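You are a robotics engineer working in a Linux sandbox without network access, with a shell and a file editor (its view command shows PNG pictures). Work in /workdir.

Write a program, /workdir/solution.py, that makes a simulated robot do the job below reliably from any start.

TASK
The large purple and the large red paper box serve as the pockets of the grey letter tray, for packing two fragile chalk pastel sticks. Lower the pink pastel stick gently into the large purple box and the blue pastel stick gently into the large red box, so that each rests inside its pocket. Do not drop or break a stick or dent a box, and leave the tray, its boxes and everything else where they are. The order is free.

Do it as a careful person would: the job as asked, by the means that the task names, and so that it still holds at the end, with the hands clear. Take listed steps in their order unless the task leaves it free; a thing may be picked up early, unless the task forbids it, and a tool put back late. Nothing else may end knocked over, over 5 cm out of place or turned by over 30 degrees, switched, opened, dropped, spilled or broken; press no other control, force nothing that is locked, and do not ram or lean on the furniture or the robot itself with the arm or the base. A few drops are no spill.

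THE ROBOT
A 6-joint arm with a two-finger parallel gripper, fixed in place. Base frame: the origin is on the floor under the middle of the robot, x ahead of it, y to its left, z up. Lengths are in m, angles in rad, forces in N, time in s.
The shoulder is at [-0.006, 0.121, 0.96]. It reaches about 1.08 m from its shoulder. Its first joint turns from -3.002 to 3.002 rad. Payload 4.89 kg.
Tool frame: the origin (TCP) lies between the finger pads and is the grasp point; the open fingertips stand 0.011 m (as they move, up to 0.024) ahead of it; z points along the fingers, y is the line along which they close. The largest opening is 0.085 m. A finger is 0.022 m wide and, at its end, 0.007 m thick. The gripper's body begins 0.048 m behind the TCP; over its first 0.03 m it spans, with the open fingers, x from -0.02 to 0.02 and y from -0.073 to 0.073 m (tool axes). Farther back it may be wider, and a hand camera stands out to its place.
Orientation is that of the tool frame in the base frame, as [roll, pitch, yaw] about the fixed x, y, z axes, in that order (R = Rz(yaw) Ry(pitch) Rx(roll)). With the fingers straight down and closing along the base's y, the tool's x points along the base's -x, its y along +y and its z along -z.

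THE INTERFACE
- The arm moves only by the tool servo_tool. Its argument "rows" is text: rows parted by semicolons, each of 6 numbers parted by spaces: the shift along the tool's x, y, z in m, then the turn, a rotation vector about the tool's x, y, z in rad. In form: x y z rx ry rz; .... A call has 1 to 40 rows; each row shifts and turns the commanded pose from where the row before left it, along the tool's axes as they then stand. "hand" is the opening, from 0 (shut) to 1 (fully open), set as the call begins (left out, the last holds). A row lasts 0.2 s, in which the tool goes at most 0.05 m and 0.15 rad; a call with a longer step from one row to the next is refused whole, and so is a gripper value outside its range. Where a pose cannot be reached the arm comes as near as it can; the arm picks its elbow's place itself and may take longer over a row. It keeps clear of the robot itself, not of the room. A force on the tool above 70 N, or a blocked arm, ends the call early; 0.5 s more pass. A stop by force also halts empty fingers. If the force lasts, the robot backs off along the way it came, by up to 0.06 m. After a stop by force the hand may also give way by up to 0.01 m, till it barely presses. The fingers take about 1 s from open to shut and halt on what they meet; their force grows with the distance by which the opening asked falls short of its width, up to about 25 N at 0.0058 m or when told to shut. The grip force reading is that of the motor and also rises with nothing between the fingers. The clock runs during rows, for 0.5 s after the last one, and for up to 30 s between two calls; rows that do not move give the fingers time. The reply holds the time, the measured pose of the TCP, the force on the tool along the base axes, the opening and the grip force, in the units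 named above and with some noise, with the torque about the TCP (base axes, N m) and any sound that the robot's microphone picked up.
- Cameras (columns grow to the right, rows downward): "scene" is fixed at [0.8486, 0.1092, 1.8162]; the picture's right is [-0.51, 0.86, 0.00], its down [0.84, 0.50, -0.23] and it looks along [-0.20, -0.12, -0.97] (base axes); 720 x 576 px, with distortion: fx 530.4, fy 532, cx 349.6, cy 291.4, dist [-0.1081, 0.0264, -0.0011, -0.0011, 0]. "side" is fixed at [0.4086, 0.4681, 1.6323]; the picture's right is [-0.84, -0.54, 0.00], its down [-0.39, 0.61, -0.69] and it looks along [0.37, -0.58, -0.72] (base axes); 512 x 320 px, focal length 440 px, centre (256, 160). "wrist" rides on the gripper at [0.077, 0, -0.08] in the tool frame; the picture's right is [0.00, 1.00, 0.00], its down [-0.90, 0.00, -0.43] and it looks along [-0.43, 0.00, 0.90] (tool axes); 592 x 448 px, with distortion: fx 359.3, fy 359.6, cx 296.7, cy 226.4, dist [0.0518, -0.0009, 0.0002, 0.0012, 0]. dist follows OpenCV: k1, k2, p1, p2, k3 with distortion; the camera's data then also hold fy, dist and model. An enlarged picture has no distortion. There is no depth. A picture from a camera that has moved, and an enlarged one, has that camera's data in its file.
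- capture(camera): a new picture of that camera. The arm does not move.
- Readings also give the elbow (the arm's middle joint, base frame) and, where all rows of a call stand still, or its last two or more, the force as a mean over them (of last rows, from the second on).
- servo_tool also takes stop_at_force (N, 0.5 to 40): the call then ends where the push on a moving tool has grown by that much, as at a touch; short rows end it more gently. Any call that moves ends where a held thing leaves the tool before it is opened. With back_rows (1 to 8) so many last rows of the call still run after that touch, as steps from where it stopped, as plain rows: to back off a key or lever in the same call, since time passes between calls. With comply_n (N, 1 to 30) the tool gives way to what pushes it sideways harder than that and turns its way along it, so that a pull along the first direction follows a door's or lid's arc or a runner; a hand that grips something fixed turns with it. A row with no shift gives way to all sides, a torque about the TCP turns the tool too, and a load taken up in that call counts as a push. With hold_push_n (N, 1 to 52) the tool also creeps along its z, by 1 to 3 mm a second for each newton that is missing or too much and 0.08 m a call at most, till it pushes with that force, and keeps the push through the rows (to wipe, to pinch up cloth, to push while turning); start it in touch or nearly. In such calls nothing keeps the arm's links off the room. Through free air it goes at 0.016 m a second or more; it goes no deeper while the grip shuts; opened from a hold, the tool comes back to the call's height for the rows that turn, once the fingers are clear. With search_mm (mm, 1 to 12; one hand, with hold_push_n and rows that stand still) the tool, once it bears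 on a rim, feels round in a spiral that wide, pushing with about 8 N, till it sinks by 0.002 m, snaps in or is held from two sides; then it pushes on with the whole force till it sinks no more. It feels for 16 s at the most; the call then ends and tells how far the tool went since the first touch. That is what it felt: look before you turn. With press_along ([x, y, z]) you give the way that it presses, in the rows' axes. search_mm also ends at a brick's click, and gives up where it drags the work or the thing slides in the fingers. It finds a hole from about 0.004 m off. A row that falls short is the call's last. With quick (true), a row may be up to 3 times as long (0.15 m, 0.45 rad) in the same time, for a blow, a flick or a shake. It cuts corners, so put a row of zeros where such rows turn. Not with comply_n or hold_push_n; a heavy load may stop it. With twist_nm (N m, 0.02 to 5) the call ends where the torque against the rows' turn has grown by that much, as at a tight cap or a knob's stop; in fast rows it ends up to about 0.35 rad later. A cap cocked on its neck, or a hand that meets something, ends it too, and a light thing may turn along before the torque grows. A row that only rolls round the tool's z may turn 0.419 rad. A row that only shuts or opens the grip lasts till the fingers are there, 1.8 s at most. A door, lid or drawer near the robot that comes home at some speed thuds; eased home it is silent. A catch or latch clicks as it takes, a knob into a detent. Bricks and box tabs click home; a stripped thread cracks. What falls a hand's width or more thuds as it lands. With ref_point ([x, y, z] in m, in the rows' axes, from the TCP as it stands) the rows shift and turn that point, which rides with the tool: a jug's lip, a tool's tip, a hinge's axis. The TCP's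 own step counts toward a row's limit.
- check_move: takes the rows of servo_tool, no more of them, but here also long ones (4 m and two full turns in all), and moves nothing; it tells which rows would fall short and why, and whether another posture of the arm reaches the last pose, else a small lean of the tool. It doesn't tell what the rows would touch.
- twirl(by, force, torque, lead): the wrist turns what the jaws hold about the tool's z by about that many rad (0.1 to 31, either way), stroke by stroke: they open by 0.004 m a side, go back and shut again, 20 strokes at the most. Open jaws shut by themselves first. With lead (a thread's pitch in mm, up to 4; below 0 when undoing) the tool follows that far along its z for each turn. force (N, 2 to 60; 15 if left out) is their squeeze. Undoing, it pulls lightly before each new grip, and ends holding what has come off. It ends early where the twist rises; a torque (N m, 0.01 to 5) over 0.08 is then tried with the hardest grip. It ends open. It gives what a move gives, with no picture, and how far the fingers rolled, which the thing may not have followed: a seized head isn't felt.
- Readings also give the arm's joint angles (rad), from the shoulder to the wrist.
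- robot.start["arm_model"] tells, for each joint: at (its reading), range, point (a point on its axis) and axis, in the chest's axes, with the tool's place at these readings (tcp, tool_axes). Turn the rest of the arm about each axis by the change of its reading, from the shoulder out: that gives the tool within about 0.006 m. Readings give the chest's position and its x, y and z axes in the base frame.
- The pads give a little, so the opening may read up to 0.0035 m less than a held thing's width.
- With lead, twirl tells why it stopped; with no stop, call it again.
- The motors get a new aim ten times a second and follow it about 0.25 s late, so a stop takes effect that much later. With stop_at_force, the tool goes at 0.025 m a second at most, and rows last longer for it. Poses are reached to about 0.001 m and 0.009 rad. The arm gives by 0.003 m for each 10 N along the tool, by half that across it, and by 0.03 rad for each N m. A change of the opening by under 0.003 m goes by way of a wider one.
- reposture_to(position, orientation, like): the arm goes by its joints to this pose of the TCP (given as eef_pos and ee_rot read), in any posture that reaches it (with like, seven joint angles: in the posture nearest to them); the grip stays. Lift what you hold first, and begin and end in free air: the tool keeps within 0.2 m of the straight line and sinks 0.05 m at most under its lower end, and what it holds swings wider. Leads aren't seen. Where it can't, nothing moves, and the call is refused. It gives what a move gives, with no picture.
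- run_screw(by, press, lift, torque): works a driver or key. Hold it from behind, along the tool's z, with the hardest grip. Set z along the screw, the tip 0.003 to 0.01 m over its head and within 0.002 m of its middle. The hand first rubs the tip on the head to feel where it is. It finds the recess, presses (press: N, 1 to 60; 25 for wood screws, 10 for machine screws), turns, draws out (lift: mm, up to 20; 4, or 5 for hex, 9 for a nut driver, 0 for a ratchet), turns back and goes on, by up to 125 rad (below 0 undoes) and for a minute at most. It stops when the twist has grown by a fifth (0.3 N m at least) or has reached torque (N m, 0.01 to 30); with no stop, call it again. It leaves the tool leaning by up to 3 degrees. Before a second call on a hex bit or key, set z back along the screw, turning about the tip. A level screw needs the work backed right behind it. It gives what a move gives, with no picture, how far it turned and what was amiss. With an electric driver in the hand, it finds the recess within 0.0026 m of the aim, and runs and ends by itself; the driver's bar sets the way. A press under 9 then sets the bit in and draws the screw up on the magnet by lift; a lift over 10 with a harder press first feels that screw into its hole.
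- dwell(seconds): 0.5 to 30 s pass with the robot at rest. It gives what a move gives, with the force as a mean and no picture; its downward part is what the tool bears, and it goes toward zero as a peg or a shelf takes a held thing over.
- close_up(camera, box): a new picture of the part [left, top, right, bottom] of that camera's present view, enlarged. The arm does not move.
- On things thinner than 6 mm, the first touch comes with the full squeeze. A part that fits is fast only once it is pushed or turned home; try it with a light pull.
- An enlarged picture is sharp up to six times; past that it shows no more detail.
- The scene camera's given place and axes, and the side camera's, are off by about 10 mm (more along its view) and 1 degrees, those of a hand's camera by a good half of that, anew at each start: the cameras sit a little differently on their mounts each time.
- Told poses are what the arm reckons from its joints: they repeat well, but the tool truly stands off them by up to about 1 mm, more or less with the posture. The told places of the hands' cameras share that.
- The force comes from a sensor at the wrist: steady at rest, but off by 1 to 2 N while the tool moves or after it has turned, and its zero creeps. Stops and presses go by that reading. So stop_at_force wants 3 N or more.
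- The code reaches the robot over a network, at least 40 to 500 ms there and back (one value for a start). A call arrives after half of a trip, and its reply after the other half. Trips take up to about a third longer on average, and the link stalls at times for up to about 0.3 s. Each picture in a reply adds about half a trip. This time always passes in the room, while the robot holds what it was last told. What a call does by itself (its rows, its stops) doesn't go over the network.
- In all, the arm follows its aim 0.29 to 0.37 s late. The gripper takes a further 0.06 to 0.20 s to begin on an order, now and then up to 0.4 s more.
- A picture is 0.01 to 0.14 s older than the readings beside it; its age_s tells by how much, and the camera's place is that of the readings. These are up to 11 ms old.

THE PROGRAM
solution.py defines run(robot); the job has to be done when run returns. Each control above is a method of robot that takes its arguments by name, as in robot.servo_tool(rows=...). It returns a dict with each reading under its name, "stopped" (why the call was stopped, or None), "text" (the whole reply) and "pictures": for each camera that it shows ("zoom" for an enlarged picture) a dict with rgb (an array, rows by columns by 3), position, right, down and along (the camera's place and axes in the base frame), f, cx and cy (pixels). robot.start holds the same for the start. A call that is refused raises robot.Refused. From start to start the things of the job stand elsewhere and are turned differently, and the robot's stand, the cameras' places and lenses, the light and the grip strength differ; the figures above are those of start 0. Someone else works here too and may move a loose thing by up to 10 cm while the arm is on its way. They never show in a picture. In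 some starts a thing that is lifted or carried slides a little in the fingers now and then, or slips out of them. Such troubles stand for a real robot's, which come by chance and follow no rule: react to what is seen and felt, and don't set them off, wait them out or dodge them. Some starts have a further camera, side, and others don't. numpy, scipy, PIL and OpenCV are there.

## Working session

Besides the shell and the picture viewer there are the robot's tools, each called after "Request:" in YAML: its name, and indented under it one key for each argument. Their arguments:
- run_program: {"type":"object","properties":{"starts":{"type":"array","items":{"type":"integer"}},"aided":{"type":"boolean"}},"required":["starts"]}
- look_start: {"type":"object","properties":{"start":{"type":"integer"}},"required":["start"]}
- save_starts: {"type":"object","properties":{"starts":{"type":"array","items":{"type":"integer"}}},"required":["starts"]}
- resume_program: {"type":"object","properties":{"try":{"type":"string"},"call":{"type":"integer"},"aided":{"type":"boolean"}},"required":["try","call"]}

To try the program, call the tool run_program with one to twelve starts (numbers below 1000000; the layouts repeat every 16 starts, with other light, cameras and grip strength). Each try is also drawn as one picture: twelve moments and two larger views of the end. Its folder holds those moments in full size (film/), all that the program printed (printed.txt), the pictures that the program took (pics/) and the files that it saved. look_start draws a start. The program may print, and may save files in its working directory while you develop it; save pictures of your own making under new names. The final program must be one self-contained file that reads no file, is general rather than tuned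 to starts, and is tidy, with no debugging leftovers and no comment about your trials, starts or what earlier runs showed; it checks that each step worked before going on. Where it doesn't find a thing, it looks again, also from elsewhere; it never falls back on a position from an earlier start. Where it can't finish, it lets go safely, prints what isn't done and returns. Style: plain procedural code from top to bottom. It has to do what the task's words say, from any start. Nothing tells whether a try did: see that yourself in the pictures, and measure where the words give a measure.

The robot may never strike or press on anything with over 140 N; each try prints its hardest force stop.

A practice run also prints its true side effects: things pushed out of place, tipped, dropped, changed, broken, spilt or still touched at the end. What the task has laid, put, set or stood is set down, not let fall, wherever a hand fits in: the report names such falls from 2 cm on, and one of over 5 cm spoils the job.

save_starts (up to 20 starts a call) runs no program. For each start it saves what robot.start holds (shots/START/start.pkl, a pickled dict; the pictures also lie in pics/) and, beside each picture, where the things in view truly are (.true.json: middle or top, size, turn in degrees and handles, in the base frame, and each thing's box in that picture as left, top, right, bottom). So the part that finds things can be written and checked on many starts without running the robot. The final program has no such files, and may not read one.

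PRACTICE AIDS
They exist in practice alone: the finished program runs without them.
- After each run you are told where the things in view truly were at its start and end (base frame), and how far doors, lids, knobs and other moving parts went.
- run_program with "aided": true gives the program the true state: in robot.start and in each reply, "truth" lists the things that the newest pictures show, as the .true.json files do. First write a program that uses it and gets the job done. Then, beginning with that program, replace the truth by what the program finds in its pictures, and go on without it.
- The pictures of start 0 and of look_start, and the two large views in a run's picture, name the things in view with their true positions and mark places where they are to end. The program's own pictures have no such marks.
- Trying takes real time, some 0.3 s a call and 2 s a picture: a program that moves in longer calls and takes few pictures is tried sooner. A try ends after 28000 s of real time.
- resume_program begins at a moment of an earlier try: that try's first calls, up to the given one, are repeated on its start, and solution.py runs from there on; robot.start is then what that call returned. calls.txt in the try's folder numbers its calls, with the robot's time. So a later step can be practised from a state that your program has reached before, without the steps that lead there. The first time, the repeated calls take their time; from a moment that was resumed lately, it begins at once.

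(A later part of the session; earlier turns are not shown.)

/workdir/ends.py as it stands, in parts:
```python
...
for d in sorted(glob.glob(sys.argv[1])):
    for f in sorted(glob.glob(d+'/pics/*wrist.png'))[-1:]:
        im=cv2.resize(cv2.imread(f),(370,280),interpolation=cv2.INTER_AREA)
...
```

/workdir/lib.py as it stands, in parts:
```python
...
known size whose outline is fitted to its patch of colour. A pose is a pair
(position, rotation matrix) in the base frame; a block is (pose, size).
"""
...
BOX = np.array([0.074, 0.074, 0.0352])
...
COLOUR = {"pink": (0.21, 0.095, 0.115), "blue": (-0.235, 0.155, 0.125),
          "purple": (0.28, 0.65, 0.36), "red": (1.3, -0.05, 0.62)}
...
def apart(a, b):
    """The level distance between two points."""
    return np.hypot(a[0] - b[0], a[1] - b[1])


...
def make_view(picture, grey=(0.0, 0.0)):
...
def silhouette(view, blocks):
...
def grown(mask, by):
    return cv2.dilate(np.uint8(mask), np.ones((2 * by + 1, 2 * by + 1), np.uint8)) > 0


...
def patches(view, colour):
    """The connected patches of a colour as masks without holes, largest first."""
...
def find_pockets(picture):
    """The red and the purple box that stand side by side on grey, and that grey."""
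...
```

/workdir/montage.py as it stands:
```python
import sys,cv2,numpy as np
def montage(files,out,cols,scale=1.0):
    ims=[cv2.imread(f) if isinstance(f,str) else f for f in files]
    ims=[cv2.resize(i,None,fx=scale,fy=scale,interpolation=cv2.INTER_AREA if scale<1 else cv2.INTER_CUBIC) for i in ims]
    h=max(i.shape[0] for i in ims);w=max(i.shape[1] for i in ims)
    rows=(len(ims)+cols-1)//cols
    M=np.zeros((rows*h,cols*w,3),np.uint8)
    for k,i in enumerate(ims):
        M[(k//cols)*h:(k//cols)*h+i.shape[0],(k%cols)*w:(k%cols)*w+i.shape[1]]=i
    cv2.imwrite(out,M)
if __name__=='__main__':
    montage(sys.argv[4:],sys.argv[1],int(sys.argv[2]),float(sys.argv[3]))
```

Request:
run_program:
  starts: [123457,234562,345671,456788,567893,678906,789017,890128,901237,112346,223451,334574]

```text
start 123457: the program ran to its end; ended at 151 s after 72 calls; force stops 0; side effects: none; picture: runs/019_start123457/film.png
truly, at the start (base frame, m): pink pastel stick middle [0.889, -0.241, 0.755], turned -121.0 degrees; purple large paper box middle [0.94, 0.03, 0.772], turned -90.0 degrees; blue pastel stick middle [0.959, -0.154, 0.755], turned 37.0 degrees; red large paper box middle [0.94, 0.17, 0.772], turned -90.0 degrees
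truly, at the end (base frame, m): pink pastel stick middle [0.939, 0.03, 0.76], turned -135.0 degrees; purple large paper box middle [0.94, 0.03, 0.772], turned -90.0 degrees; blue pastel stick middle [0.939, 0.169, 0.76], turned 45.0 degrees; red large paper box middle [0.94, 0.17, 0.772], turned -90.0 degrees
Done: the blue stick lies in the red box.
Done: the pink stick lies in the purple box.

start 234562: the program ran to its end; ended at 182 s after 72 calls; force stops 0; side effects: none; picture: runs/019_start234562/film.png
truly, at the start (base frame, m): pink pastel stick middle [0.835, -0.38, 0.755], turned -63.0 degrees; purple large paper box middle [0.84, -0.02, 0.772], turned -90.0 degrees; blue pastel stick middle [0.852, -0.449, 0.755], turned 166.0 degrees; red large paper box middle [0.84, 0.12, 0.772], turned -90.0 degrees
truly, at the end (base frame, m): pink pastel stick middle [0.84, -0.02, 0.76], turned -45.0 degrees; purple large paper box middle [0.84, -0.02, 0.772], turned -90.0 degrees; blue pastel stick middle [0.84, 0.12, 0.76], turned -135.0 degrees; red large paper box middle [0.84, 0.12, 0.772], turned -90.0 degrees
Done: the blue stick lies in the red box.
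Done: the pink stick lies in the purple box.

start 345671: the program ran to its end; ended at 159 s after 76 calls; force stops 0; side effects: none; picture: runs/019_start345671/film.png
truly, at the start (base frame, m): pink pastel stick middle [0.86, -0.244, 0.755], turned -58.0 degrees; purple large paper box middle [0.94, -0.02, 0.772], turned -90.0 degrees; blue pastel stick middle [0.851, -0.313, 0.755], turned 88.0 degrees; red large paper box middle [0.94, 0.12, 0.772], turned -90.0 degrees
truly, at the end (base frame, m): pink pastel stick middle [0.939, -0.02, 0.76], turned -45.0 degrees; purple large paper box middle [0.94, -0.02, 0.772], turned -90.0 degrees; blue pastel stick middle [0.94, 0.12, 0.76], turned 135.0 degrees; red large paper box middle [0.94, 0.12, 0.772], turned -90.0 degrees
Done: the blue stick lies in the red box.
Done: the pink stick lies in the purple box.

start 456788: the program ran to its end; ended at 198 s after 84 calls; force stops 0; side effects: none; picture: runs/019_start456788/film.png
truly, at the start (base frame, m): pink pastel stick middle [0.863, -0.407, 0.755], turned -30.0 degrees; purple large paper box middle [0.89, -0.02, 0.772], turned -90.0 degrees; blue pastel stick middle [0.79, -0.285, 0.755], turned -98.0 degrees; red large paper box middle [0.89, 0.12, 0.772], turned -90.0 degrees; letter tray middle [0.89, 0.05, 0.782], turned 0.0 degrees
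truly, at the end (base frame, m): pink pastel stick middle [0.889, -0.02, 0.76], turned -45.0 degrees; purple large paper box middle [0.89, -0.02, 0.772], turned -90.0 degrees; blue pastel stick middle [0.89, 0.121, 0.76], turned -90.0 degrees; red large paper box middle [0.89, 0.12, 0.772], turned -90.0 degrees; letter tray middle [0.89, 0.05, 0.782], turned 0.0 degrees
Done: the blue stick lies in the red box.
Done: the pink stick lies in the purple box.

start 567893: the program ran to its end; ended at 174 s after 74 calls; force stops 0; side effects: none; picture: runs/019_start567893/film.png
truly, at the start (base frame, m): pink pastel stick middle [0.929, -0.249, 0.755], turned 150.0 degrees; purple large paper box middle [0.89, 0.03, 0.772], turned -90.0 degrees; blue pastel stick middle [0.815, -0.154, 0.755], turned 141.0 degrees; red large paper box middle [0.89, 0.17, 0.772], turned -90.0 degrees
truly, at the end (base frame, m): pink pastel stick middle [0.889, 0.031, 0.76], turned 135.0 degrees; purple large paper box middle [0.89, 0.03, 0.772], turned -90.0 degrees; blue pastel stick middle [0.889, 0.171, 0.76], turned 180.0 degrees; red large paper box middle [0.89, 0.17, 0.772], turned -90.0 degrees
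Done: the blue stick lies in the red box.
Done: the pink stick lies in the purple box.

start 678906: the program ran to its end; ended at 174 s after 76 calls; force stops 0; side effects: none; picture: runs/019_start678906/film.png
truly, at the start (base frame, m): pink pastel stick middle [0.98, -0.218, 0.755], turned 40.0 degrees; purple large paper box middle [0.89, 0.03, 0.772], turned -90.0 degrees; blue pastel stick middle [0.817, -0.186, 0.755], turned -94.0 degrees; red large paper box middle [0.89, 0.17, 0.772], turned -90.0 degrees; letter tray middle [0.89, 0.1, 0.782], turned 0.0 degrees
truly, at the end (base frame, m): pink pastel stick middle [0.889, 0.029, 0.76], turned 45.0 degrees; purple large paper box middle [0.89, 0.03, 0.772], turned -90.0 degrees; blue pastel stick middle [0.89, 0.17, 0.76], turned -45.0 degrees; red large paper box middle [0.89, 0.17, 0.772], turned -90.0 degrees; letter tray middle [0.89, 0.1, 0.782], turned 0.0 degrees
Done: the blue stick lies in the red box.
Done: the pink stick lies in the purple box.

start 789017: the program ran to its end; ended at 190 s after 81 calls; force stops 0; side effects: none; picture: runs/019_start789017/film.png
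truly, at the start (base frame, m): pink pastel stick middle [0.901, -0.353, 0.755], turned -68.0 degrees; purple large paper box middle [0.89, 0.08, 0.772], turned -90.0 degrees; blue pastel stick middle [0.879, -0.242, 0.755], turned -58.0 degrees; red large paper box middle [0.89, 0.22, 0.772], turned -90.0 degrees
truly, at the end (base frame, m): pink pastel stick middle [0.889, 0.082, 0.76], turned -45.0 degrees; purple large paper box middle [0.89, 0.08, 0.772], turned -90.0 degrees; blue pastel stick middle [0.89, 0.22, 0.76], turned -45.0 degrees; red large paper box middle [0.89, 0.22, 0.772], turned -90.0 degrees
Done: the blue stick lies in the red box.
Done: the pink stick lies in the purple box.

start 890128: the program ran to its end; ended at 167 s after 73 calls; force stops 0; side effects: none; picture: runs/019_start890128/film.png
truly, at the start (base frame, m): pink pastel stick middle [0.785, -0.14, 0.755], turned 0.0 degrees; purple large paper box middle [0.89, 0.03, 0.772], turned -90.0 degrees; blue pastel stick middle [0.809, -0.399, 0.755], turned 142.0 degrees; red large paper box middle [0.89, 0.17, 0.772], turned -90.0 degrees
truly, at the end (base frame, m): pink pastel stick middle [0.89, 0.03, 0.76], turned 45.0 degrees; purple large paper box middle [0.89, 0.03, 0.772], turned -90.0 degrees; blue pastel stick middle [0.889, 0.17, 0.76], turned 180.0 degrees; red large paper box middle [0.89, 0.17, 0.772], turned -90.0 degrees
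Done: the blue stick lies in the red box.
Done: the pink stick lies in the purple box.

start 901237: the program ran to its end; ended at 168 s after 78 calls; force stops 0; side effects: none; picture: runs/019_start901237/film.png
truly, at the start (base frame, m): pink pastel stick middle [0.929, -0.249, 0.755], turned 150.0 degrees; purple large paper box middle [0.89, 0.03, 0.772], turned -90.0 degrees; blue pastel stick middle [0.815, -0.154, 0.755], turned 141.0 degrees; red large paper box middle [0.89, 0.17, 0.772], turned -90.0 degrees
truly, at the end (base frame, m): pink pastel stick middle [0.889, 0.031, 0.76], turned 135.0 degrees; purple large paper box middle [0.89, 0.03, 0.772], turned -90.0 degrees; blue pastel stick middle [0.889, 0.17, 0.76], turned 180.0 degrees; red large paper box middle [0.89, 0.17, 0.772], turned -90.0 degrees
Done: the blue stick lies in the red box.
Done: the pink stick lies in the purple box.

start 112346: the program ran to its end; ended at 175 s after 71 calls; force stops 0; side effects: none; picture: runs/019_start112346/film.png
truly, at the start (base frame, m): pink pastel stick middle [0.98, -0.218, 0.755], turned 40.0 degrees; purple large paper box middle [0.89, 0.03, 0.772], turned -90.0 degrees; blue pastel stick middle [0.817, -0.186, 0.755], turned -94.0 degrees; red large paper box middle [0.89, 0.17, 0.772], turned -90.0 degrees
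truly, at the end (base frame, m): pink pastel stick middle [0.889, 0.029, 0.76], turned 45.0 degrees; purple large paper box middle [0.89, 0.03, 0.772], turned -90.0 degrees; blue pastel stick middle [0.89, 0.17, 0.76], turned -45.0 degrees; red large paper box middle [0.89, 0.17, 0.772], turned -90.0 degrees
truly, parts that move: ink pad lid turns from 0 (shut) to 180 (open) degrees: 180 at the start, 180 to 180 on the way, 180 at the end
Done: the blue stick lies in the red box.
Done: the pink stick lies in the purple box.

start 223451: the program ran to its end; ended at 193 s after 78 calls; force stops 0; side effects: none; picture: runs/019_start223451/film.png
truly, at the start (base frame, m): pink pastel stick middle [1.014, -0.066, 0.755], turned -151.0 degrees; purple large paper box middle [0.84, 0.08, 0.772], turned -90.0 degrees; blue pastel stick middle [0.831, -0.152, 0.755], turned -127.0 degrees; red large paper box middle [0.84, 0.22, 0.772], turned -90.0 degrees
truly, at the end (base frame, m): pink pastel stick middle [0.839, 0.079, 0.76], turned -135.0 degrees; purple large paper box middle [0.84, 0.08, 0.772], turned -90.0 degrees; blue pastel stick middle [0.841, 0.22, 0.76], turned -90.0 degrees; red large paper box middle [0.84, 0.22, 0.772], turned -90.0 degrees
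Done: the blue stick lies in the red box.
Done: the pink stick lies in the purple box.

start 334574: the program ran to its end; ended at 161 s after 76 calls; force stops 0; side effects: none; picture: runs/019_start334574/film.png
truly, at the start (base frame, m): pink pastel stick middle [0.674, 0.586, 0.755], turned 163.0 degrees; purple large paper box middle [0.466, 0.509, 0.772], turned -45.0 degrees; blue pastel stick middle [0.761, 0.488, 0.755], turned 42.0 degrees; red large paper box middle [0.367, 0.608, 0.772], turned -45.0 degrees; letter tray middle [0.417, 0.559, 0.782], turned 45.0 degrees
truly, at the end (base frame, m): pink pastel stick middle [0.467, 0.509, 0.76], turned 180.0 degrees; purple large paper box middle [0.466, 0.509, 0.772], turned -45.0 degrees; blue pastel stick middle [0.367, 0.607, 0.76], turned 90.0 degrees; red large paper box middle [0.367, 0.608, 0.772], turned -45.0 degrees; letter tray middle [0.417, 0.559, 0.782], turned 45.0 degrees
truly, parts that move: ink pad lid turns from 0 (shut) to 180 (open) degrees: 180 at the start, 180 to 180 on the way, 180 at the end
Done: the blue stick lies in the red box.
Done: the pink stick lies in the purple box.
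```

Request:
run_program:
  starts: [700000,700001,700002,700003,700004,700005,700006,700007,700008,700009,700010,700011]

```text
start 700000: the program ran to its end; ended at 158 s after 75 calls; force stops 0; side effects: none; picture: runs/020_start700000/film.png
truly, at the start (base frame, m): pink pastel stick middle [0.785, -0.14, 0.755], turned 0.0 degrees; purple large paper box middle [0.89, 0.03, 0.772], turned -90.0 degrees; blue pastel stick middle [0.809, -0.399, 0.755], turned 142.0 degrees; red large paper box middle [0.89, 0.17, 0.772], turned -90.0 degrees
truly, at the end (base frame, m): pink pastel stick middle [0.889, 0.03, 0.76], turned 45.0 degrees; purple large paper box middle [0.89, 0.03, 0.772], turned -90.0 degrees; blue pastel stick middle [0.89, 0.17, 0.76], turned 180.0 degrees; red large paper box middle [0.89, 0.17, 0.772], turned -90.0 degrees
Done: the blue stick lies in the red box.
Done: the pink stick lies in the purple box.

start 700001: the program ran to its end; ended at 162 s after 73 calls; force stops 0; side effects: none; picture: runs/020_start700001/film.png
truly, at the start (base frame, m): pink pastel stick middle [0.889, -0.241, 0.755], turned -121.0 degrees; purple large paper box middle [0.94, 0.03, 0.772], turned -90.0 degrees; blue pastel stick middle [0.959, -0.154, 0.755], turned 37.0 degrees; red large paper box middle [0.94, 0.17, 0.772], turned -90.0 degrees
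truly, at the end (base frame, m): pink pastel stick middle [0.939, 0.029, 0.76], turned -135.0 degrees; purple large paper box middle [0.94, 0.03, 0.772], turned -90.0 degrees; blue pastel stick middle [0.94, 0.169, 0.76], turned 45.0 degrees; red large paper box middle [0.94, 0.17, 0.772], turned -90.0 degrees
Done: the blue stick lies in the red box.
Done: the pink stick lies in the purple box.

start 700002: the program ran to its end; ended at 167 s after 73 calls; force stops 0; side effects: none; picture: runs/020_start700002/film.png
truly, at the start (base frame, m): pink pastel stick middle [0.835, -0.38, 0.755], turned -63.0 degrees; purple large paper box middle [0.84, -0.02, 0.772], turned -90.0 degrees; blue pastel stick middle [0.852, -0.449, 0.755], turned 166.0 degrees; red large paper box middle [0.84, 0.12, 0.772], turned -90.0 degrees
truly, at the end (base frame, m): pink pastel stick middle [0.84, -0.02, 0.76], turned -45.0 degrees; purple large paper box middle [0.84, -0.02, 0.772], turned -90.0 degrees; blue pastel stick middle [0.839, 0.12, 0.76], turned -135.0 degrees; red large paper box middle [0.84, 0.12, 0.772], turned -90.0 degrees
Done: the blue stick lies in the red box.
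Done: the pink stick lies in the purple box.

start 700003: the program ran to its end; ended at 166 s after 79 calls; force stops 0; side effects: none; picture: runs/020_start700003/film.png
truly, at the start (base frame, m): pink pastel stick middle [0.885, -0.227, 0.755], turned 45.0 degrees; purple large paper box middle [0.64, -0.02, 0.772], turned -90.0 degrees; blue pastel stick middle [0.778, -0.187, 0.755], turned -172.0 degrees; red large paper box middle [0.64, 0.12, 0.772], turned -90.0 degrees; letter tray middle [0.64, 0.05, 0.782], turned 0.0 degrees; pale green paper sheet middle [0.87, 0.0, 0.751], its own corners [[0.798, 0.078, 0.752], [0.792, -0.072, 0.754], [0.941, -0.078, 0.75], [0.948, 0.071, 0.75]], 100% lying open; blue paper box middle [0.866, 0.233, 0.763], turned -64.0 degrees; pale yellow paper box middle [0.902, 0.231, 0.788], turned -65.0 degrees
truly, at the end (base frame, m): pink pastel stick middle [0.64, -0.02, 0.76], turned 45.0 degrees; purple large paper box middle [0.64, -0.02, 0.772], turned -90.0 degrees; blue pastel stick middle [0.639, 0.119, 0.76], turned -135.0 degrees; red large paper box middle [0.64, 0.119, 0.772], turned -90.0 degrees; letter tray middle [0.64, 0.05, 0.782], turned 0.0 degrees; pale green paper sheet middle [0.87, 0.0, 0.751], its own corners [[0.798, 0.078, 0.752], [0.792, -0.072, 0.754], [0.941, -0.078, 0.75], [0.948, 0.071, 0.75]], 100% lying open; blue paper box middle [0.866, 0.233, 0.763], turned -64.0 degrees; pale yellow paper box middle [0.902, 0.231, 0.788], turned -65.0 degrees
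truly, parts that move: ink pad lid turns from 0 (shut) to 180 (open) degrees: 180 at the start, 180 to 180 on the way, 180 at the end
Done: the blue stick lies in the red box.
Done: the pink stick lies in the purple box.

start 700004: the program ran to its end; ended at 194 s after 68 calls; force stops 0; side effects: none; picture: runs/020_start700004/film.png
truly, at the start (base frame, m): pink pastel stick middle [0.863, -0.407, 0.755], turned -30.0 degrees; purple large paper box middle [0.89, -0.02, 0.772], turned -90.0 degrees; blue pastel stick middle [0.79, -0.285, 0.755], turned -98.0 degrees; red large paper box middle [0.89, 0.12, 0.772], turned -90.0 degrees
truly, at the end (base frame, m): pink pastel stick middle [0.89, -0.02, 0.76], turned -46.0 degrees; purple large paper box middle [0.89, -0.02, 0.772], turned -90.0 degrees; blue pastel stick middle [0.89, 0.12, 0.76], turned -90.0 degrees; red large paper box middle [0.89, 0.12, 0.772], turned -90.0 degrees
Done: the blue stick lies in the red box.
Done: the pink stick lies in the purple box.

start 700005: the program ran to its end; ended at 161 s after 73 calls; force stops 0; side effects: none; picture: runs/020_start700005/film.png
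truly, at the start (base frame, m): pink pastel stick middle [0.929, -0.249, 0.755], turned 150.0 degrees; purple large paper box middle [0.89, 0.03, 0.772], turned -90.0 degrees; blue pastel stick middle [0.815, -0.154, 0.755], turned 141.0 degrees; red large paper box middle [0.89, 0.17, 0.772], turned -90.0 degrees
truly, at the end (base frame, m): pink pastel stick middle [0.889, 0.031, 0.76], turned 135.0 degrees; purple large paper box middle [0.89, 0.031, 0.772], turned -90.0 degrees; blue pastel stick middle [0.89, 0.17, 0.76], turned 180.0 degrees; red large paper box middle [0.89, 0.17, 0.772], turned -90.0 degrees
Done: the blue stick lies in the red box.
Done: the pink stick lies in the purple box.

start 700006: the program ran to its end; ended at 170 s after 74 calls; force stops 0; side effects: none; picture: runs/020_start700006/film.png
truly, at the start (base frame, m): pink pastel stick middle [0.706, 0.576, 0.755], turned -124.0 degrees; purple large paper box middle [0.396, 0.58, 0.772], turned -45.0 degrees; blue pastel stick middle [0.618, 0.472, 0.755], turned 130.0 degrees; red large paper box middle [0.297, 0.679, 0.772], turned -45.0 degrees
truly, at the end (base frame, m): pink pastel stick middle [0.396, 0.58, 0.76], turned -90.0 degrees; purple large paper box middle [0.396, 0.58, 0.772], turned -45.0 degrees; blue pastel stick middle [0.297, 0.679, 0.76], turned -180.0 degrees; red large paper box middle [0.297, 0.678, 0.772], turned -45.0 degrees
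truly, parts that move: ink pad lid turns from 0 (shut) to 180 (open) degrees: 180 at the start, 180 to 180 on the way, 180 at the end
Done: the blue stick lies in the red box.
Done: the pink stick lies in the purple box.

start 700007: the program ran to its end; ended at 158 s after 75 calls; force stops 0; side effects: none; picture: runs/020_start700007/film.png
truly, at the start (base frame, m): pink pastel stick middle [0.86, -0.244, 0.755], turned -58.0 degrees; purple large paper box middle [0.94, -0.02, 0.772], turned -90.0 degrees; blue pastel stick middle [0.851, -0.313, 0.755], turned 88.0 degrees; red large paper box middle [0.94, 0.12, 0.772], turned -90.0 degrees
truly, at the end (base frame, m): pink pastel stick middle [0.94, -0.019, 0.76], turned -45.0 degrees; purple large paper box middle [0.94, -0.02, 0.772], turned -90.0 degrees; blue pastel stick middle [0.94, 0.121, 0.76], turned 135.0 degrees; red large paper box middle [0.94, 0.12, 0.772], turned -90.0 degrees
Done: the blue stick lies in the red box.
Done: the pink stick lies in the purple box.

start 700008: the program ran to its end; ended at 200 s after 79 calls; force stops 0; side effects: none; picture: runs/020_start700008/film.png
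truly, at the start (base frame, m): pink pastel stick middle [0.754, 0.509, 0.755], turned 168.0 degrees; purple large paper box middle [0.466, 0.509, 0.772], turned -45.0 degrees; blue pastel stick middle [0.736, 0.439, 0.755], turned 0.0 degrees; red large paper box middle [0.367, 0.608, 0.772], turned -45.0 degrees; letter tray middle [0.417, 0.559, 0.782], turned 45.0 degrees
truly, at the end (base frame, m): pink pastel stick middle [0.465, 0.509, 0.76], turned 180.0 degrees; purple large paper box middle [0.466, 0.509, 0.772], turned -45.0 degrees; blue pastel stick middle [0.368, 0.609, 0.76], turned 0.0 degrees; red large paper box middle [0.367, 0.608, 0.772], turned -45.0 degrees; letter tray middle [0.417, 0.559, 0.782], turned 45.0 degrees
truly, parts that move: ink pad lid turns from 0 (shut) to 180 (open) degrees: 180 at the start, 180 to 180 on the way, 180 at the end
Done: the blue stick lies in the red box.
Done: the pink stick lies in the purple box.

start 700009: the program ran to its end; ended at 177 s after 78 calls; force stops 0; side effects: none; picture: runs/020_start700009/film.png
truly, at the start (base frame, m): pink pastel stick middle [0.901, -0.353, 0.755], turned -68.0 degrees; purple large paper box middle [0.89, 0.08, 0.772], turned -90.0 degrees; blue pastel stick middle [0.879, -0.242, 0.755], turned -58.0 degrees; red large paper box middle [0.89, 0.22, 0.772], turned -90.0 degrees
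truly, at the end (base frame, m): pink pastel stick middle [0.889, 0.081, 0.76], turned -45.0 degrees; purple large paper box middle [0.89, 0.08, 0.772], turned -90.0 degrees; blue pastel stick middle [0.89, 0.221, 0.76], turned -45.0 degrees; red large paper box middle [0.89, 0.22, 0.772], turned -90.0 degrees
Done: the blue stick lies in the red box.
Done: the pink stick lies in the purple box.

start 700010: the program ran to its end; ended at 163 s after 72 calls; force stops 0; side effects: none; picture: runs/020_start700010/film.png
truly, at the start (base frame, m): pink pastel stick middle [0.98, -0.218, 0.755], turned 40.0 degrees; purple large paper box middle [0.89, 0.03, 0.772], turned -90.0 degrees; blue pastel stick middle [0.817, -0.186, 0.755], turned -94.0 degrees; red large paper box middle [0.89, 0.17, 0.772], turned -90.0 degrees
truly, at the end (base frame, m): pink pastel stick middle [0.89, 0.029, 0.76], turned 45.0 degrees; purple large paper box middle [0.89, 0.03, 0.772], turned -90.0 degrees; blue pastel stick middle [0.89, 0.17, 0.76], turned -45.0 degrees; red large paper box middle [0.89, 0.17, 0.772], turned -90.0 degrees
truly, parts that move: ink pad lid turns from 0 (shut) to 180 (open) degrees: 180 at the start, 180 to 180 on the way, 180 at the end
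Done: the blue stick lies in the red box.
Done: the pink stick lies in the purple box.

start 700011: the program ran to its end; ended at 180 s after 81 calls; force stops 0; side effects: none; picture: runs/020_start700011/film.png
truly, at the start (base frame, m): pink pastel stick middle [1.014, -0.066, 0.755], turned -151.0 degrees; purple large paper box middle [0.84, 0.08, 0.772], turned -90.0 degrees; blue pastel stick middle [0.831, -0.152, 0.755], turned -127.0 degrees; red large paper box middle [0.84, 0.22, 0.772], turned -90.0 degrees
truly, at the end (base frame, m): pink pastel stick middle [0.839, 0.079, 0.76], turned -135.0 degrees; purple large paper box middle [0.84, 0.08, 0.772], turned -90.0 degrees; blue pastel stick middle [0.841, 0.22, 0.76], turned -90.0 degrees; red large paper box middle [0.84, 0.22, 0.772], turned -90.0 degrees
Done: the blue stick lies in the red box.
Done: the pink stick lies in the purple box.
```

```bash
cd /workdir && cat > t_slip.py <<'E'
import glob,json,cv2,numpy as np
from lib import *
crops=[];res=[]
for d in sorted(glob.glob('runs/01[89]*')+glob.glob('runs/020*')):
    fs=sorted(glob.glob(d+'/pics/*wrist.png'));P=[]
    for f in fs:
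        p=json.load(open(f[:-4]+'.json'));p['rgb']=cv2.imread(f)[...,::-1];P.append(p)
    grey=next(g for b,g in (find_pockets(p) for p in P[2:]) if b)
    out=[]
    for c in('blue','pink'):
        H=[]
        for p in P[5:]:
            if p['position'][2]>0.925: continue
            v=make_view(p,grey);h,w=v['hidden'].shape
            m=np.zeros((h,w),bool)
            for q in patches(v,c)[:4]:
                yy,xx=np.nonzero(q)
                if abs(xx.mean()-w/2)<0.09*w and q.sum()>600 and np.ptp(xx)<.13*w: m|=q
            if m.sum()>1200:
                yy,xx=np.nonzero(m);H.append((np.array(p['position']),np.percentile(yy,.3),np.percentile(yy,99.7)))
        pair=[(a,b) for a,b in zip(H,H[1:]) if apart(a[0],b[0])>.06]
        out.append((round(pair[-1][1][1]-pair[-1][0][1]),round(pair[-1][1][2]-pair[-1][0][2])) if pair else None)
    res.append('%s n%d %s'%(d.split('start')[1],len(fs),out))
    im=cv2.resize(cv2.imread(fs[-1]),(370,280),interpolation=cv2.INTER_AREA)[70:215,130:370].copy()
    cv2.putText(im,d.split('start')[-1],(2,12),0,.45,(0,255,255),1);crops.append(im)
print('\n'.join(res))
cv2.imwrite('view/ends2.png',np.vstack([np.hstack(crops[i:i+6]) for i in range(0,36,6)]))
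E
python t_slip.py; md5sum solution.py runs/020_start700011/solution.py runs/018_start32012/solution.py
```

```text
32012 n20 [(2, 0), (0, 1)]
32029 n26 [(1, 0), (1, 0)]
32046 n19 [(2, 1), None]
32063 n19 [(2, 1), (1, 0)]
48012 n19 [(1, 0), (1, 1)]
48029 n21 [(2, 0), (1, 0)]
48046 n19 [(2, 0), None]
48063 n19 [(1, 0), (1, 1)]
64003 n20 [(2, 0), (1, 1)]
64024 n21 [(2, 1), (1, 0)]
64038 n20 [(2, 0), (1, 0)]
64059 n21 [(2, 1), (1, 1)]
112346 n19 [(2, -1), (1, 1)]
123457 n19 [(2, 0), (1, 1)]
223451 n21 [(2, 0), (1, 0)]
234562 n19 [(2, 1), (0, 0)]
334574 n19 [(3, 0), None]
345671 n19 [(2, 0), (0, 0)]
456788 n23 [(1, 1), (1, 0)]
567893 n19 [(2, 0), (1, 1)]
678906 n21 [(1, 0), (1, 1)]
789017 n21 [(2, 0), (1, 1)]
890128 n19 [(2, 0), (1, 1)]
901237 n20 [(2, 0), (1, 1)]
700000 n19 [(2, 0), (1, 1)]
700001 n19 [(3, 0), (1, 1)]
700002 n19 [(2, 1), (1, 0)]
700003 n20 [(2, 1), (1, 0)]
700004 n21 [(2, 1), (1, 0)]
700005 n19 [(1, 0), (0, 0)]
700006 n19 [(2, 0), (1, 1)]
700007 n19 [(2, 1), (0, 1)]
700008 n21 [(2, 0), (1, 0)]
700009 n20 [(1, 0), (1, 1)]
700010 n19 [(2, -1), (1, 1)]
700011 n22 [(2, 1), (1, 1)]
4112c9f82b22eab0eb80c998b6d23004  solution.py
4112c9f82b22eab0eb80c998b6d23004  runs/020_start700011/solution.py
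4112c9f82b22eab0eb80c998b6d23004  runs/018_start32012/solution.py
```

View /workdir/view/ends2.png

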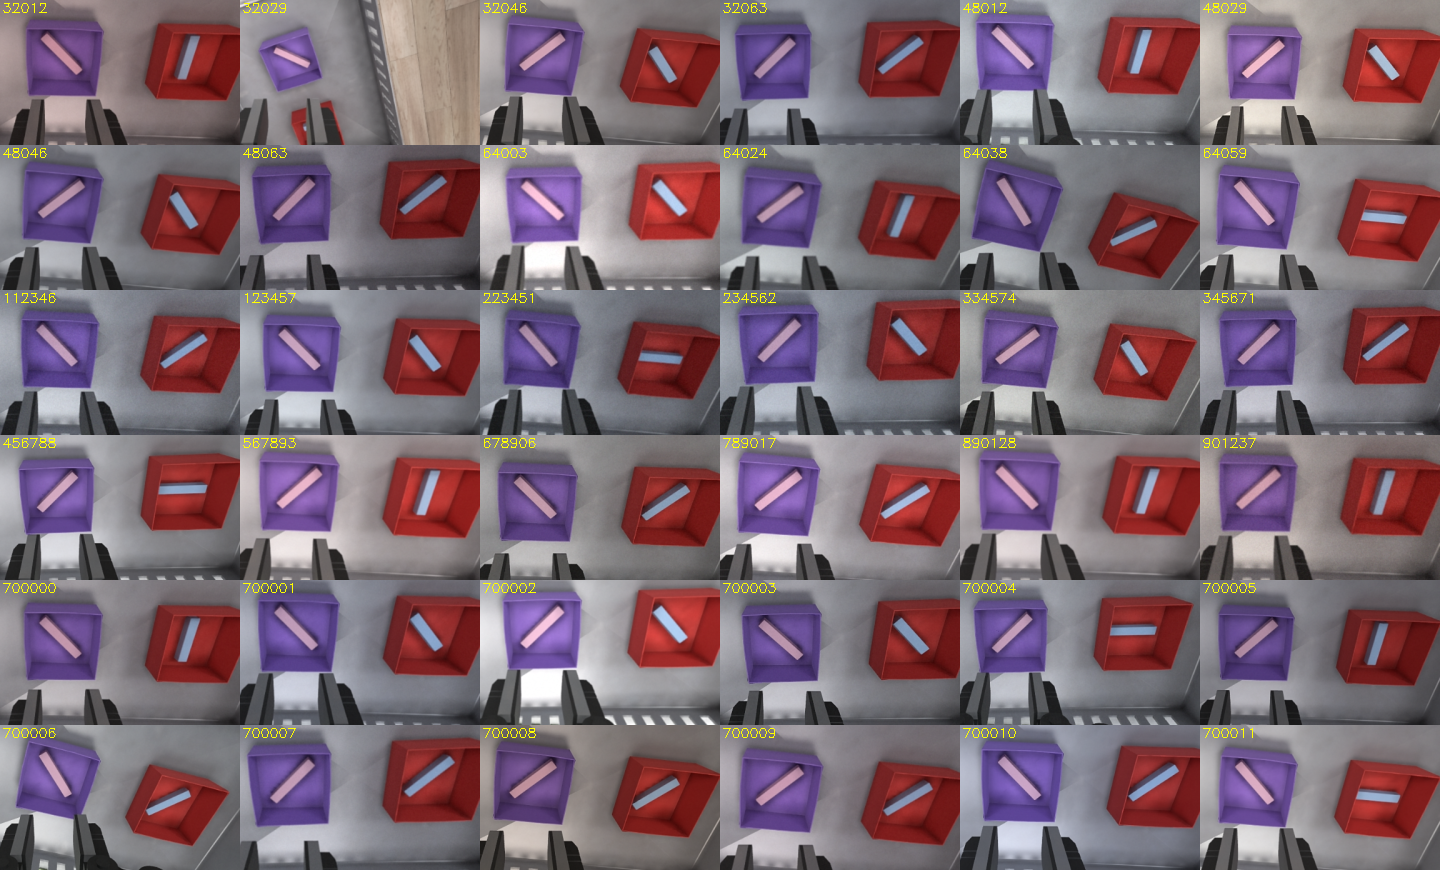

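```bash
cd /workdir && python montage.py view/m.png 7 0.42 runs/018_start32029/pics/*wrist.png && ls runs/018_start32029/pics/*.png | xargs -n1 basename | tr '\n' ' '; sed -i 's/apart(a\[0\],b\[0\])>.06/apart(a[0],b[0])>.025/' t_slip.py; sed "s#glob.glob('runs/01\[89\]\*')+glob.glob('runs/020\*')#['runs/018_start32046','runs/018_start48046','runs/019_start334574']#; /^cv2.imwrite/d" t_slip.py > /tmp/ts.py; PYTHONPATH=. python /tmp/ts.py; cat runs/018_start32029/pics/000_wrist.json; cat runs/018_start32029/pics/003_wrist.json
```

```text
000_scene.png 000_side.png 000_wrist.png 002_scene.png 003_wrist.png 006_wrist.png 008_wrist.png 011_wrist.png 014_wrist.png 018_wrist.png 023_wrist.png 026_wrist.png 033_wrist.png 036_wrist.png 055_wrist.png 058_wrist.png 061_wrist.png 064_wrist.png 068_wrist.png 070_wrist.png 076_wrist.png 079_wrist.png 096_wrist.png 098_wrist.png 101_wrist.png 103_wrist.png 106_wrist.png 108_wrist.png 110_wrist.png {"position": [0.4216, 0.3461, 1.1408], "right": [-0.0009, 1.0, -0.0002], "down": [0.9031, 0.0009, 0.4294], "along": [0.4294, 0.0002, -0.9031], "f": 359.3, "cx": 296.7, "cy": 226.4, "fy": 359.6, "dist": [0.0518, -0.0009, 0.0002, 0.0012, 0], "model": "radial", "age_s": 0.083}{"position": [0.4216, 0.3462, 1.1408], "right": [-0.0011, 1.0, -0.0002], "down": [0.9031, 0.0011, 0.4295], "along": [0.4295, 0.0003, -0.9031], "f": 359.3, "cx": 296.7, "cy": 226.4, "fy": 359.6, "dist": [0.0518, -0.0009, 0.0002, 0.0012, 0], "model": "radial", "age_s": 0.068}Traceback (most recent call last):
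  File "/tmp/ts.py", line 1, in <module>
    import glob,json,cv2,numpy as np
ModuleNotFoundError: No module named 'cv2'
```

View /workdir/view/m.png

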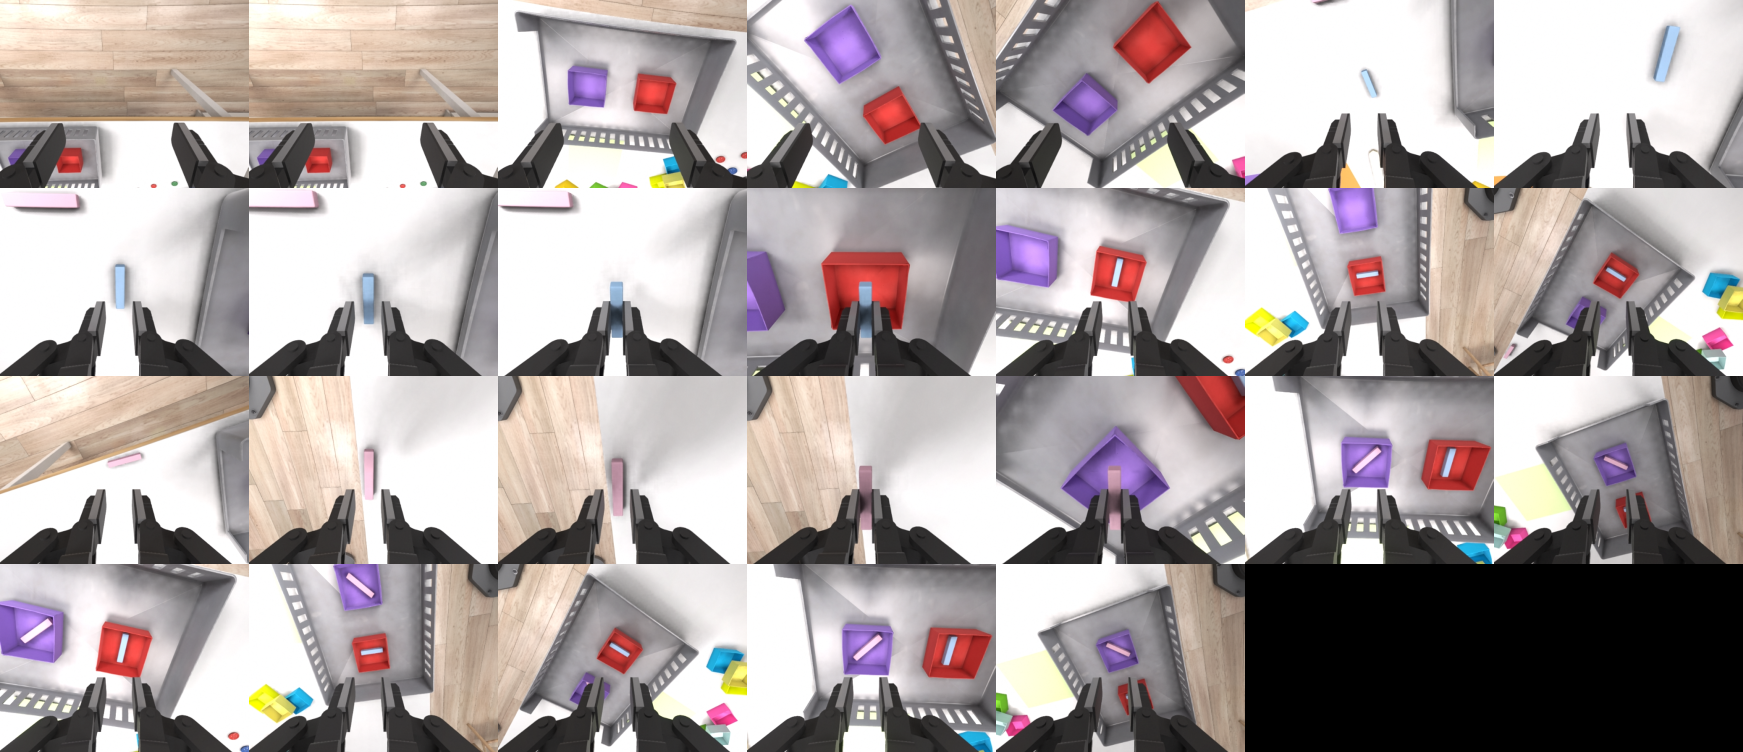

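```bash
cd /workdir && cp /tmp/ts.py ts_tmp.py && python ts_tmp.py; cat t_truth.py; cat t_held.py; cat > t_bright.py <<'E'
import glob,json,cv2,numpy as np
from lib import *
seen={}
for d in sorted(glob.glob('runs/0*')):
    s=int(d.split('start')[1].split('_')[0])
    if s in seen: continue
    for f in sorted(glob.glob(d+'/pics/*wrist.png'))[2:5]:
        p=json.load(open(f[:-4]+'.json'));p['rgb']=cv2.imread(f)[...,::-1]
        b,g=find_pockets(p)
        if b:
            v=make_view(p,g);m=silhouette(v,[(b['purple'],BOX)]);ring=grown(m,25)&~grown(m,10)
            seen[s]=(np.median(v['rgb'][ring],0),g,d);break
L=sorted(seen.items(),key=lambda kv:kv[1][0][1])
print(len(L),[int(v[0][1]) for k,v in L])
for k,v in L[:3]+L[-8:]: print(k,v)
d='runs/018_start32029/pics/'
for n,c in((55,'blue'),(58,'blue'),(96,'pink'),(64,'pink'),(14,'blue'),(23,'pink'),(68,'pink')):
    p=json.load(open(d+'%03d_wrist.json'%n));p['rgb']=cv2.imread(d+'%03d_wrist.png'%n)[...,::-1]
    v=make_view(p,seen[32029][1])
    for q in patches(v,c)[:2]:
        yy,xx=np.nonzero(q);print(n,c,q.sum(),int(xx.mean()),int(yy.mean()),np.percentile(v['rgb'][q],80,axis=0),np.median(v['hue'][q],0), np.percentile(np.linalg.norm(v["hue"][q] - COLOUR[c][:2], axis=1), 15))
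E
python t_bright.py
```

```text
32046 n19 [(2, 1), None]
48046 n19 [(2, 0), None]
334574 n19 [(3, 0), None]
import pickle,glob,re,sys
from lib import *
from t_held import vw
from multiprocessing import Pool
np.set_printoptions(precision=1,suppress=True,linewidth=200)
def one(d):
    T={}
    for l in open(d+'/trace.txt'):
        m=re.match(r'  #(\d+) cap wrist',l)
        if m: T[int(m[1])]={c:(np.array(eval(p)),float(y),float(t)) for c,p,y,t in re.findall(r'(pink|blue) (\[.*?\]) y(\S+) t(\S+)',l)}
    R=[];seen=set()
    for n,c,p,j in pickle.load(open(d+'/log.pkl','rb')):
        if c!='wrist' or not j.get('mount') or j['held'] or j['now']['grip_width']>0.05: continue
        key=tuple(np.round(j['now']['eef_pos'],2))
        if key in seen: continue
        seen.add(key)
        S=sticks_in(j,vw(p,j))
        for col,(pos,y,t) in T[n].items():
            near=apart(pos,j['now']['eef_pos'])<0.05
            if col not in S:
                if near: print(d[5:],n,col,'none',t)
                continue
            s=S[col];e=(s[0]-pos)*1e3;a=np.degrees(np.arctan(np.tan(bearing(s[1][:,0])-np.radians(y))));tt=abs(np.degrees(np.arcsin(s[1][2,0])))
            if np.linalg.norm(e)>(4 if near else 15) or (near and (abs(a)>6 or abs(tt-min(t%90,90-t%90))>12)): print(d[5:],n,col,near,e,round(a),round(tt),t)
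            if near: R.append([*e,a])
    return R
R=sum(Pool(2).map(one,sorted(sum([glob.glob(a) for a in sys.argv[1:]],[]))),[]);print(len(R),np.percentile(np.abs(R),[50,90,100],axis=0))
import pickle,glob,time
from lib import *
np.set_printoptions(precision=1,suppress=True,linewidth=200)
def vw(p,j):
    v=dict(make_view(p,j['grey']),tool=measured(j));v['pose']=compose(v['tool'],j['mount'])
    v['hidden']=grown(silhouette(v,finger_blocks(v['tool'],j['now']['grip_width'])),4);return v
if __name__=='__main__':
  R={}
  for d in sorted(glob.glob('runs/012*')):
    k=0
    for n,c,p,j in pickle.load(open(d+'/log.pkl','rb')):
        if not j.get('held'): continue
        col='blue' if k<2 else 'pink';k+=1
        v=vw(p,j);ref=find_held_stick(v,col,j['held'])
        for dx,dz,dp in ((.005,0,0),(-.005,0,0),(.012,0,0),(-.012,0,0),(0,.004,0),(0,-.004,0),(0,0,.15),(0,0,-.15),(0,0,.5),(0,0,-.5),(.008,-.003,.3)):
            e=(ref[0]+[dx,0,dz],turn([0,dp,0])@ref[1]);s=find_held_stick(v,col,e)
            R.setdefault((dx,dz,dp),[]).append([np.nan]*3 if s is None else np.r_[(s[0]-ref[0])[::2]*1e3,np.degrees(turn_of(s[1]@ref[1].T)[1])])
  for k,v in R.items(): print(k,np.isnan(v).any(1).sum(),np.nanmean(v,0),np.nanmax(np.abs(v),0))
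112 [119, 129, 137, 138, 142, 143, 144, 144, 144, 145, 145, 147, 148, 149, 149, 150, 151, 151, 151, 153, 153, 153, 153, 153, 154, 154, 154, 154, 154, 155, 155, 156, 156, 159, 159, 159, 159, 160, 160, 160, 161, 162, 162, 162, 162, 162, 162, 163, 163, 164, 164, 164, 164, 165, 165, 165, 165, 166, 166, 166, 166, 166, 167, 169, 169, 169, 170, 170, 170, 170, 170, 170, 171, 171, 171, 171, 171, 171, 172, 173, 173, 173, 173, 174, 174, 175, 175, 175, 175, 176, 176, 177, 177, 177, 178, 178, 180, 180, 182, 184, 185, 185, 186, 186, 186, 188, 190, 192, 199, 199, 205, 220]
100 (array([122., 119., 118.], dtype=float32), array([ 0.03322124, -0.01168609], dtype=float32), 'runs/011_start100')
1 (array([127., 129., 138.], dtype=float32), array([-0.00636911,  0.05904722], dtype=float32), 'runs/003_start1')
20136 (array([135., 137., 145.], dtype=float32), array([-0.00428319,  0.06176805], dtype=float32), 'runs/017_start20136')
334574 (array([185., 186., 185.], dtype=float32), array([ 0.00929451, -0.00609183], dtype=float32), 'runs/019_start334574')
103 (array([190., 188., 183.], dtype=float32), array([ 0.01942587, -0.02959371], dtype=float32), 'runs/012_start103')
20170 (array([188., 190., 196.], dtype=float32), array([0.00336051, 0.03242898], dtype=float32), 'runs/017_start20170')
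700010 (array([188., 192., 209.], dtype=float32), array([-0.00967789,  0.07600927], dtype=float32), 'runs/020_start700010')
31 (array([206., 199., 208.], dtype=float32), array([0.04978919, 0.03673816], dtype=float32), 'runs/014_start31')
64003 (array([205., 199., 200.], dtype=float32), array([ 0.04184055, -0.00028014], dtype=float32), 'runs/018_start64003')
75 (array([206., 205., 214.], dtype=float32), array([0.01988006, 0.03883862], dtype=float32), 'runs/016_start75')
32029 (array([227., 220., 223.], dtype=float32), array([0.04410887, 0.00944877], dtype=float32), 'runs/018_start32029')
55 blue 161 293 176 [208. 237. 255.] [-0.16610909  0.10574031] 0.07396600822803731
58 blue 142 303 203 [211. 238. 255.] [-0.16003895  0.07016611] 0.09528588545347416
96 pink 414 291 195 [255. 217. 247.] [0.14694738 0.12694621] 0.06381682937223596
96 pink 38 483 175 [104.6  84.   99.2] [0.19375181 0.15025854] 0.05687056019707628
64 pink 1222 296 199 [255. 214. 236.] [0.13747549 0.08519697] 0.03957704479161469
14 blue 967 295 198 [195. 231. 255.] [-0.20262003  0.09067559] 0.0663788477632426
23 pink 945 138 40 [255. 213. 234.] [0.13997364 0.07769465] 0.04006266382027743
68 pink 2610 285 231 [255. 213. 235.] [0.14654326 0.08495355] 0.02715813654595499
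```

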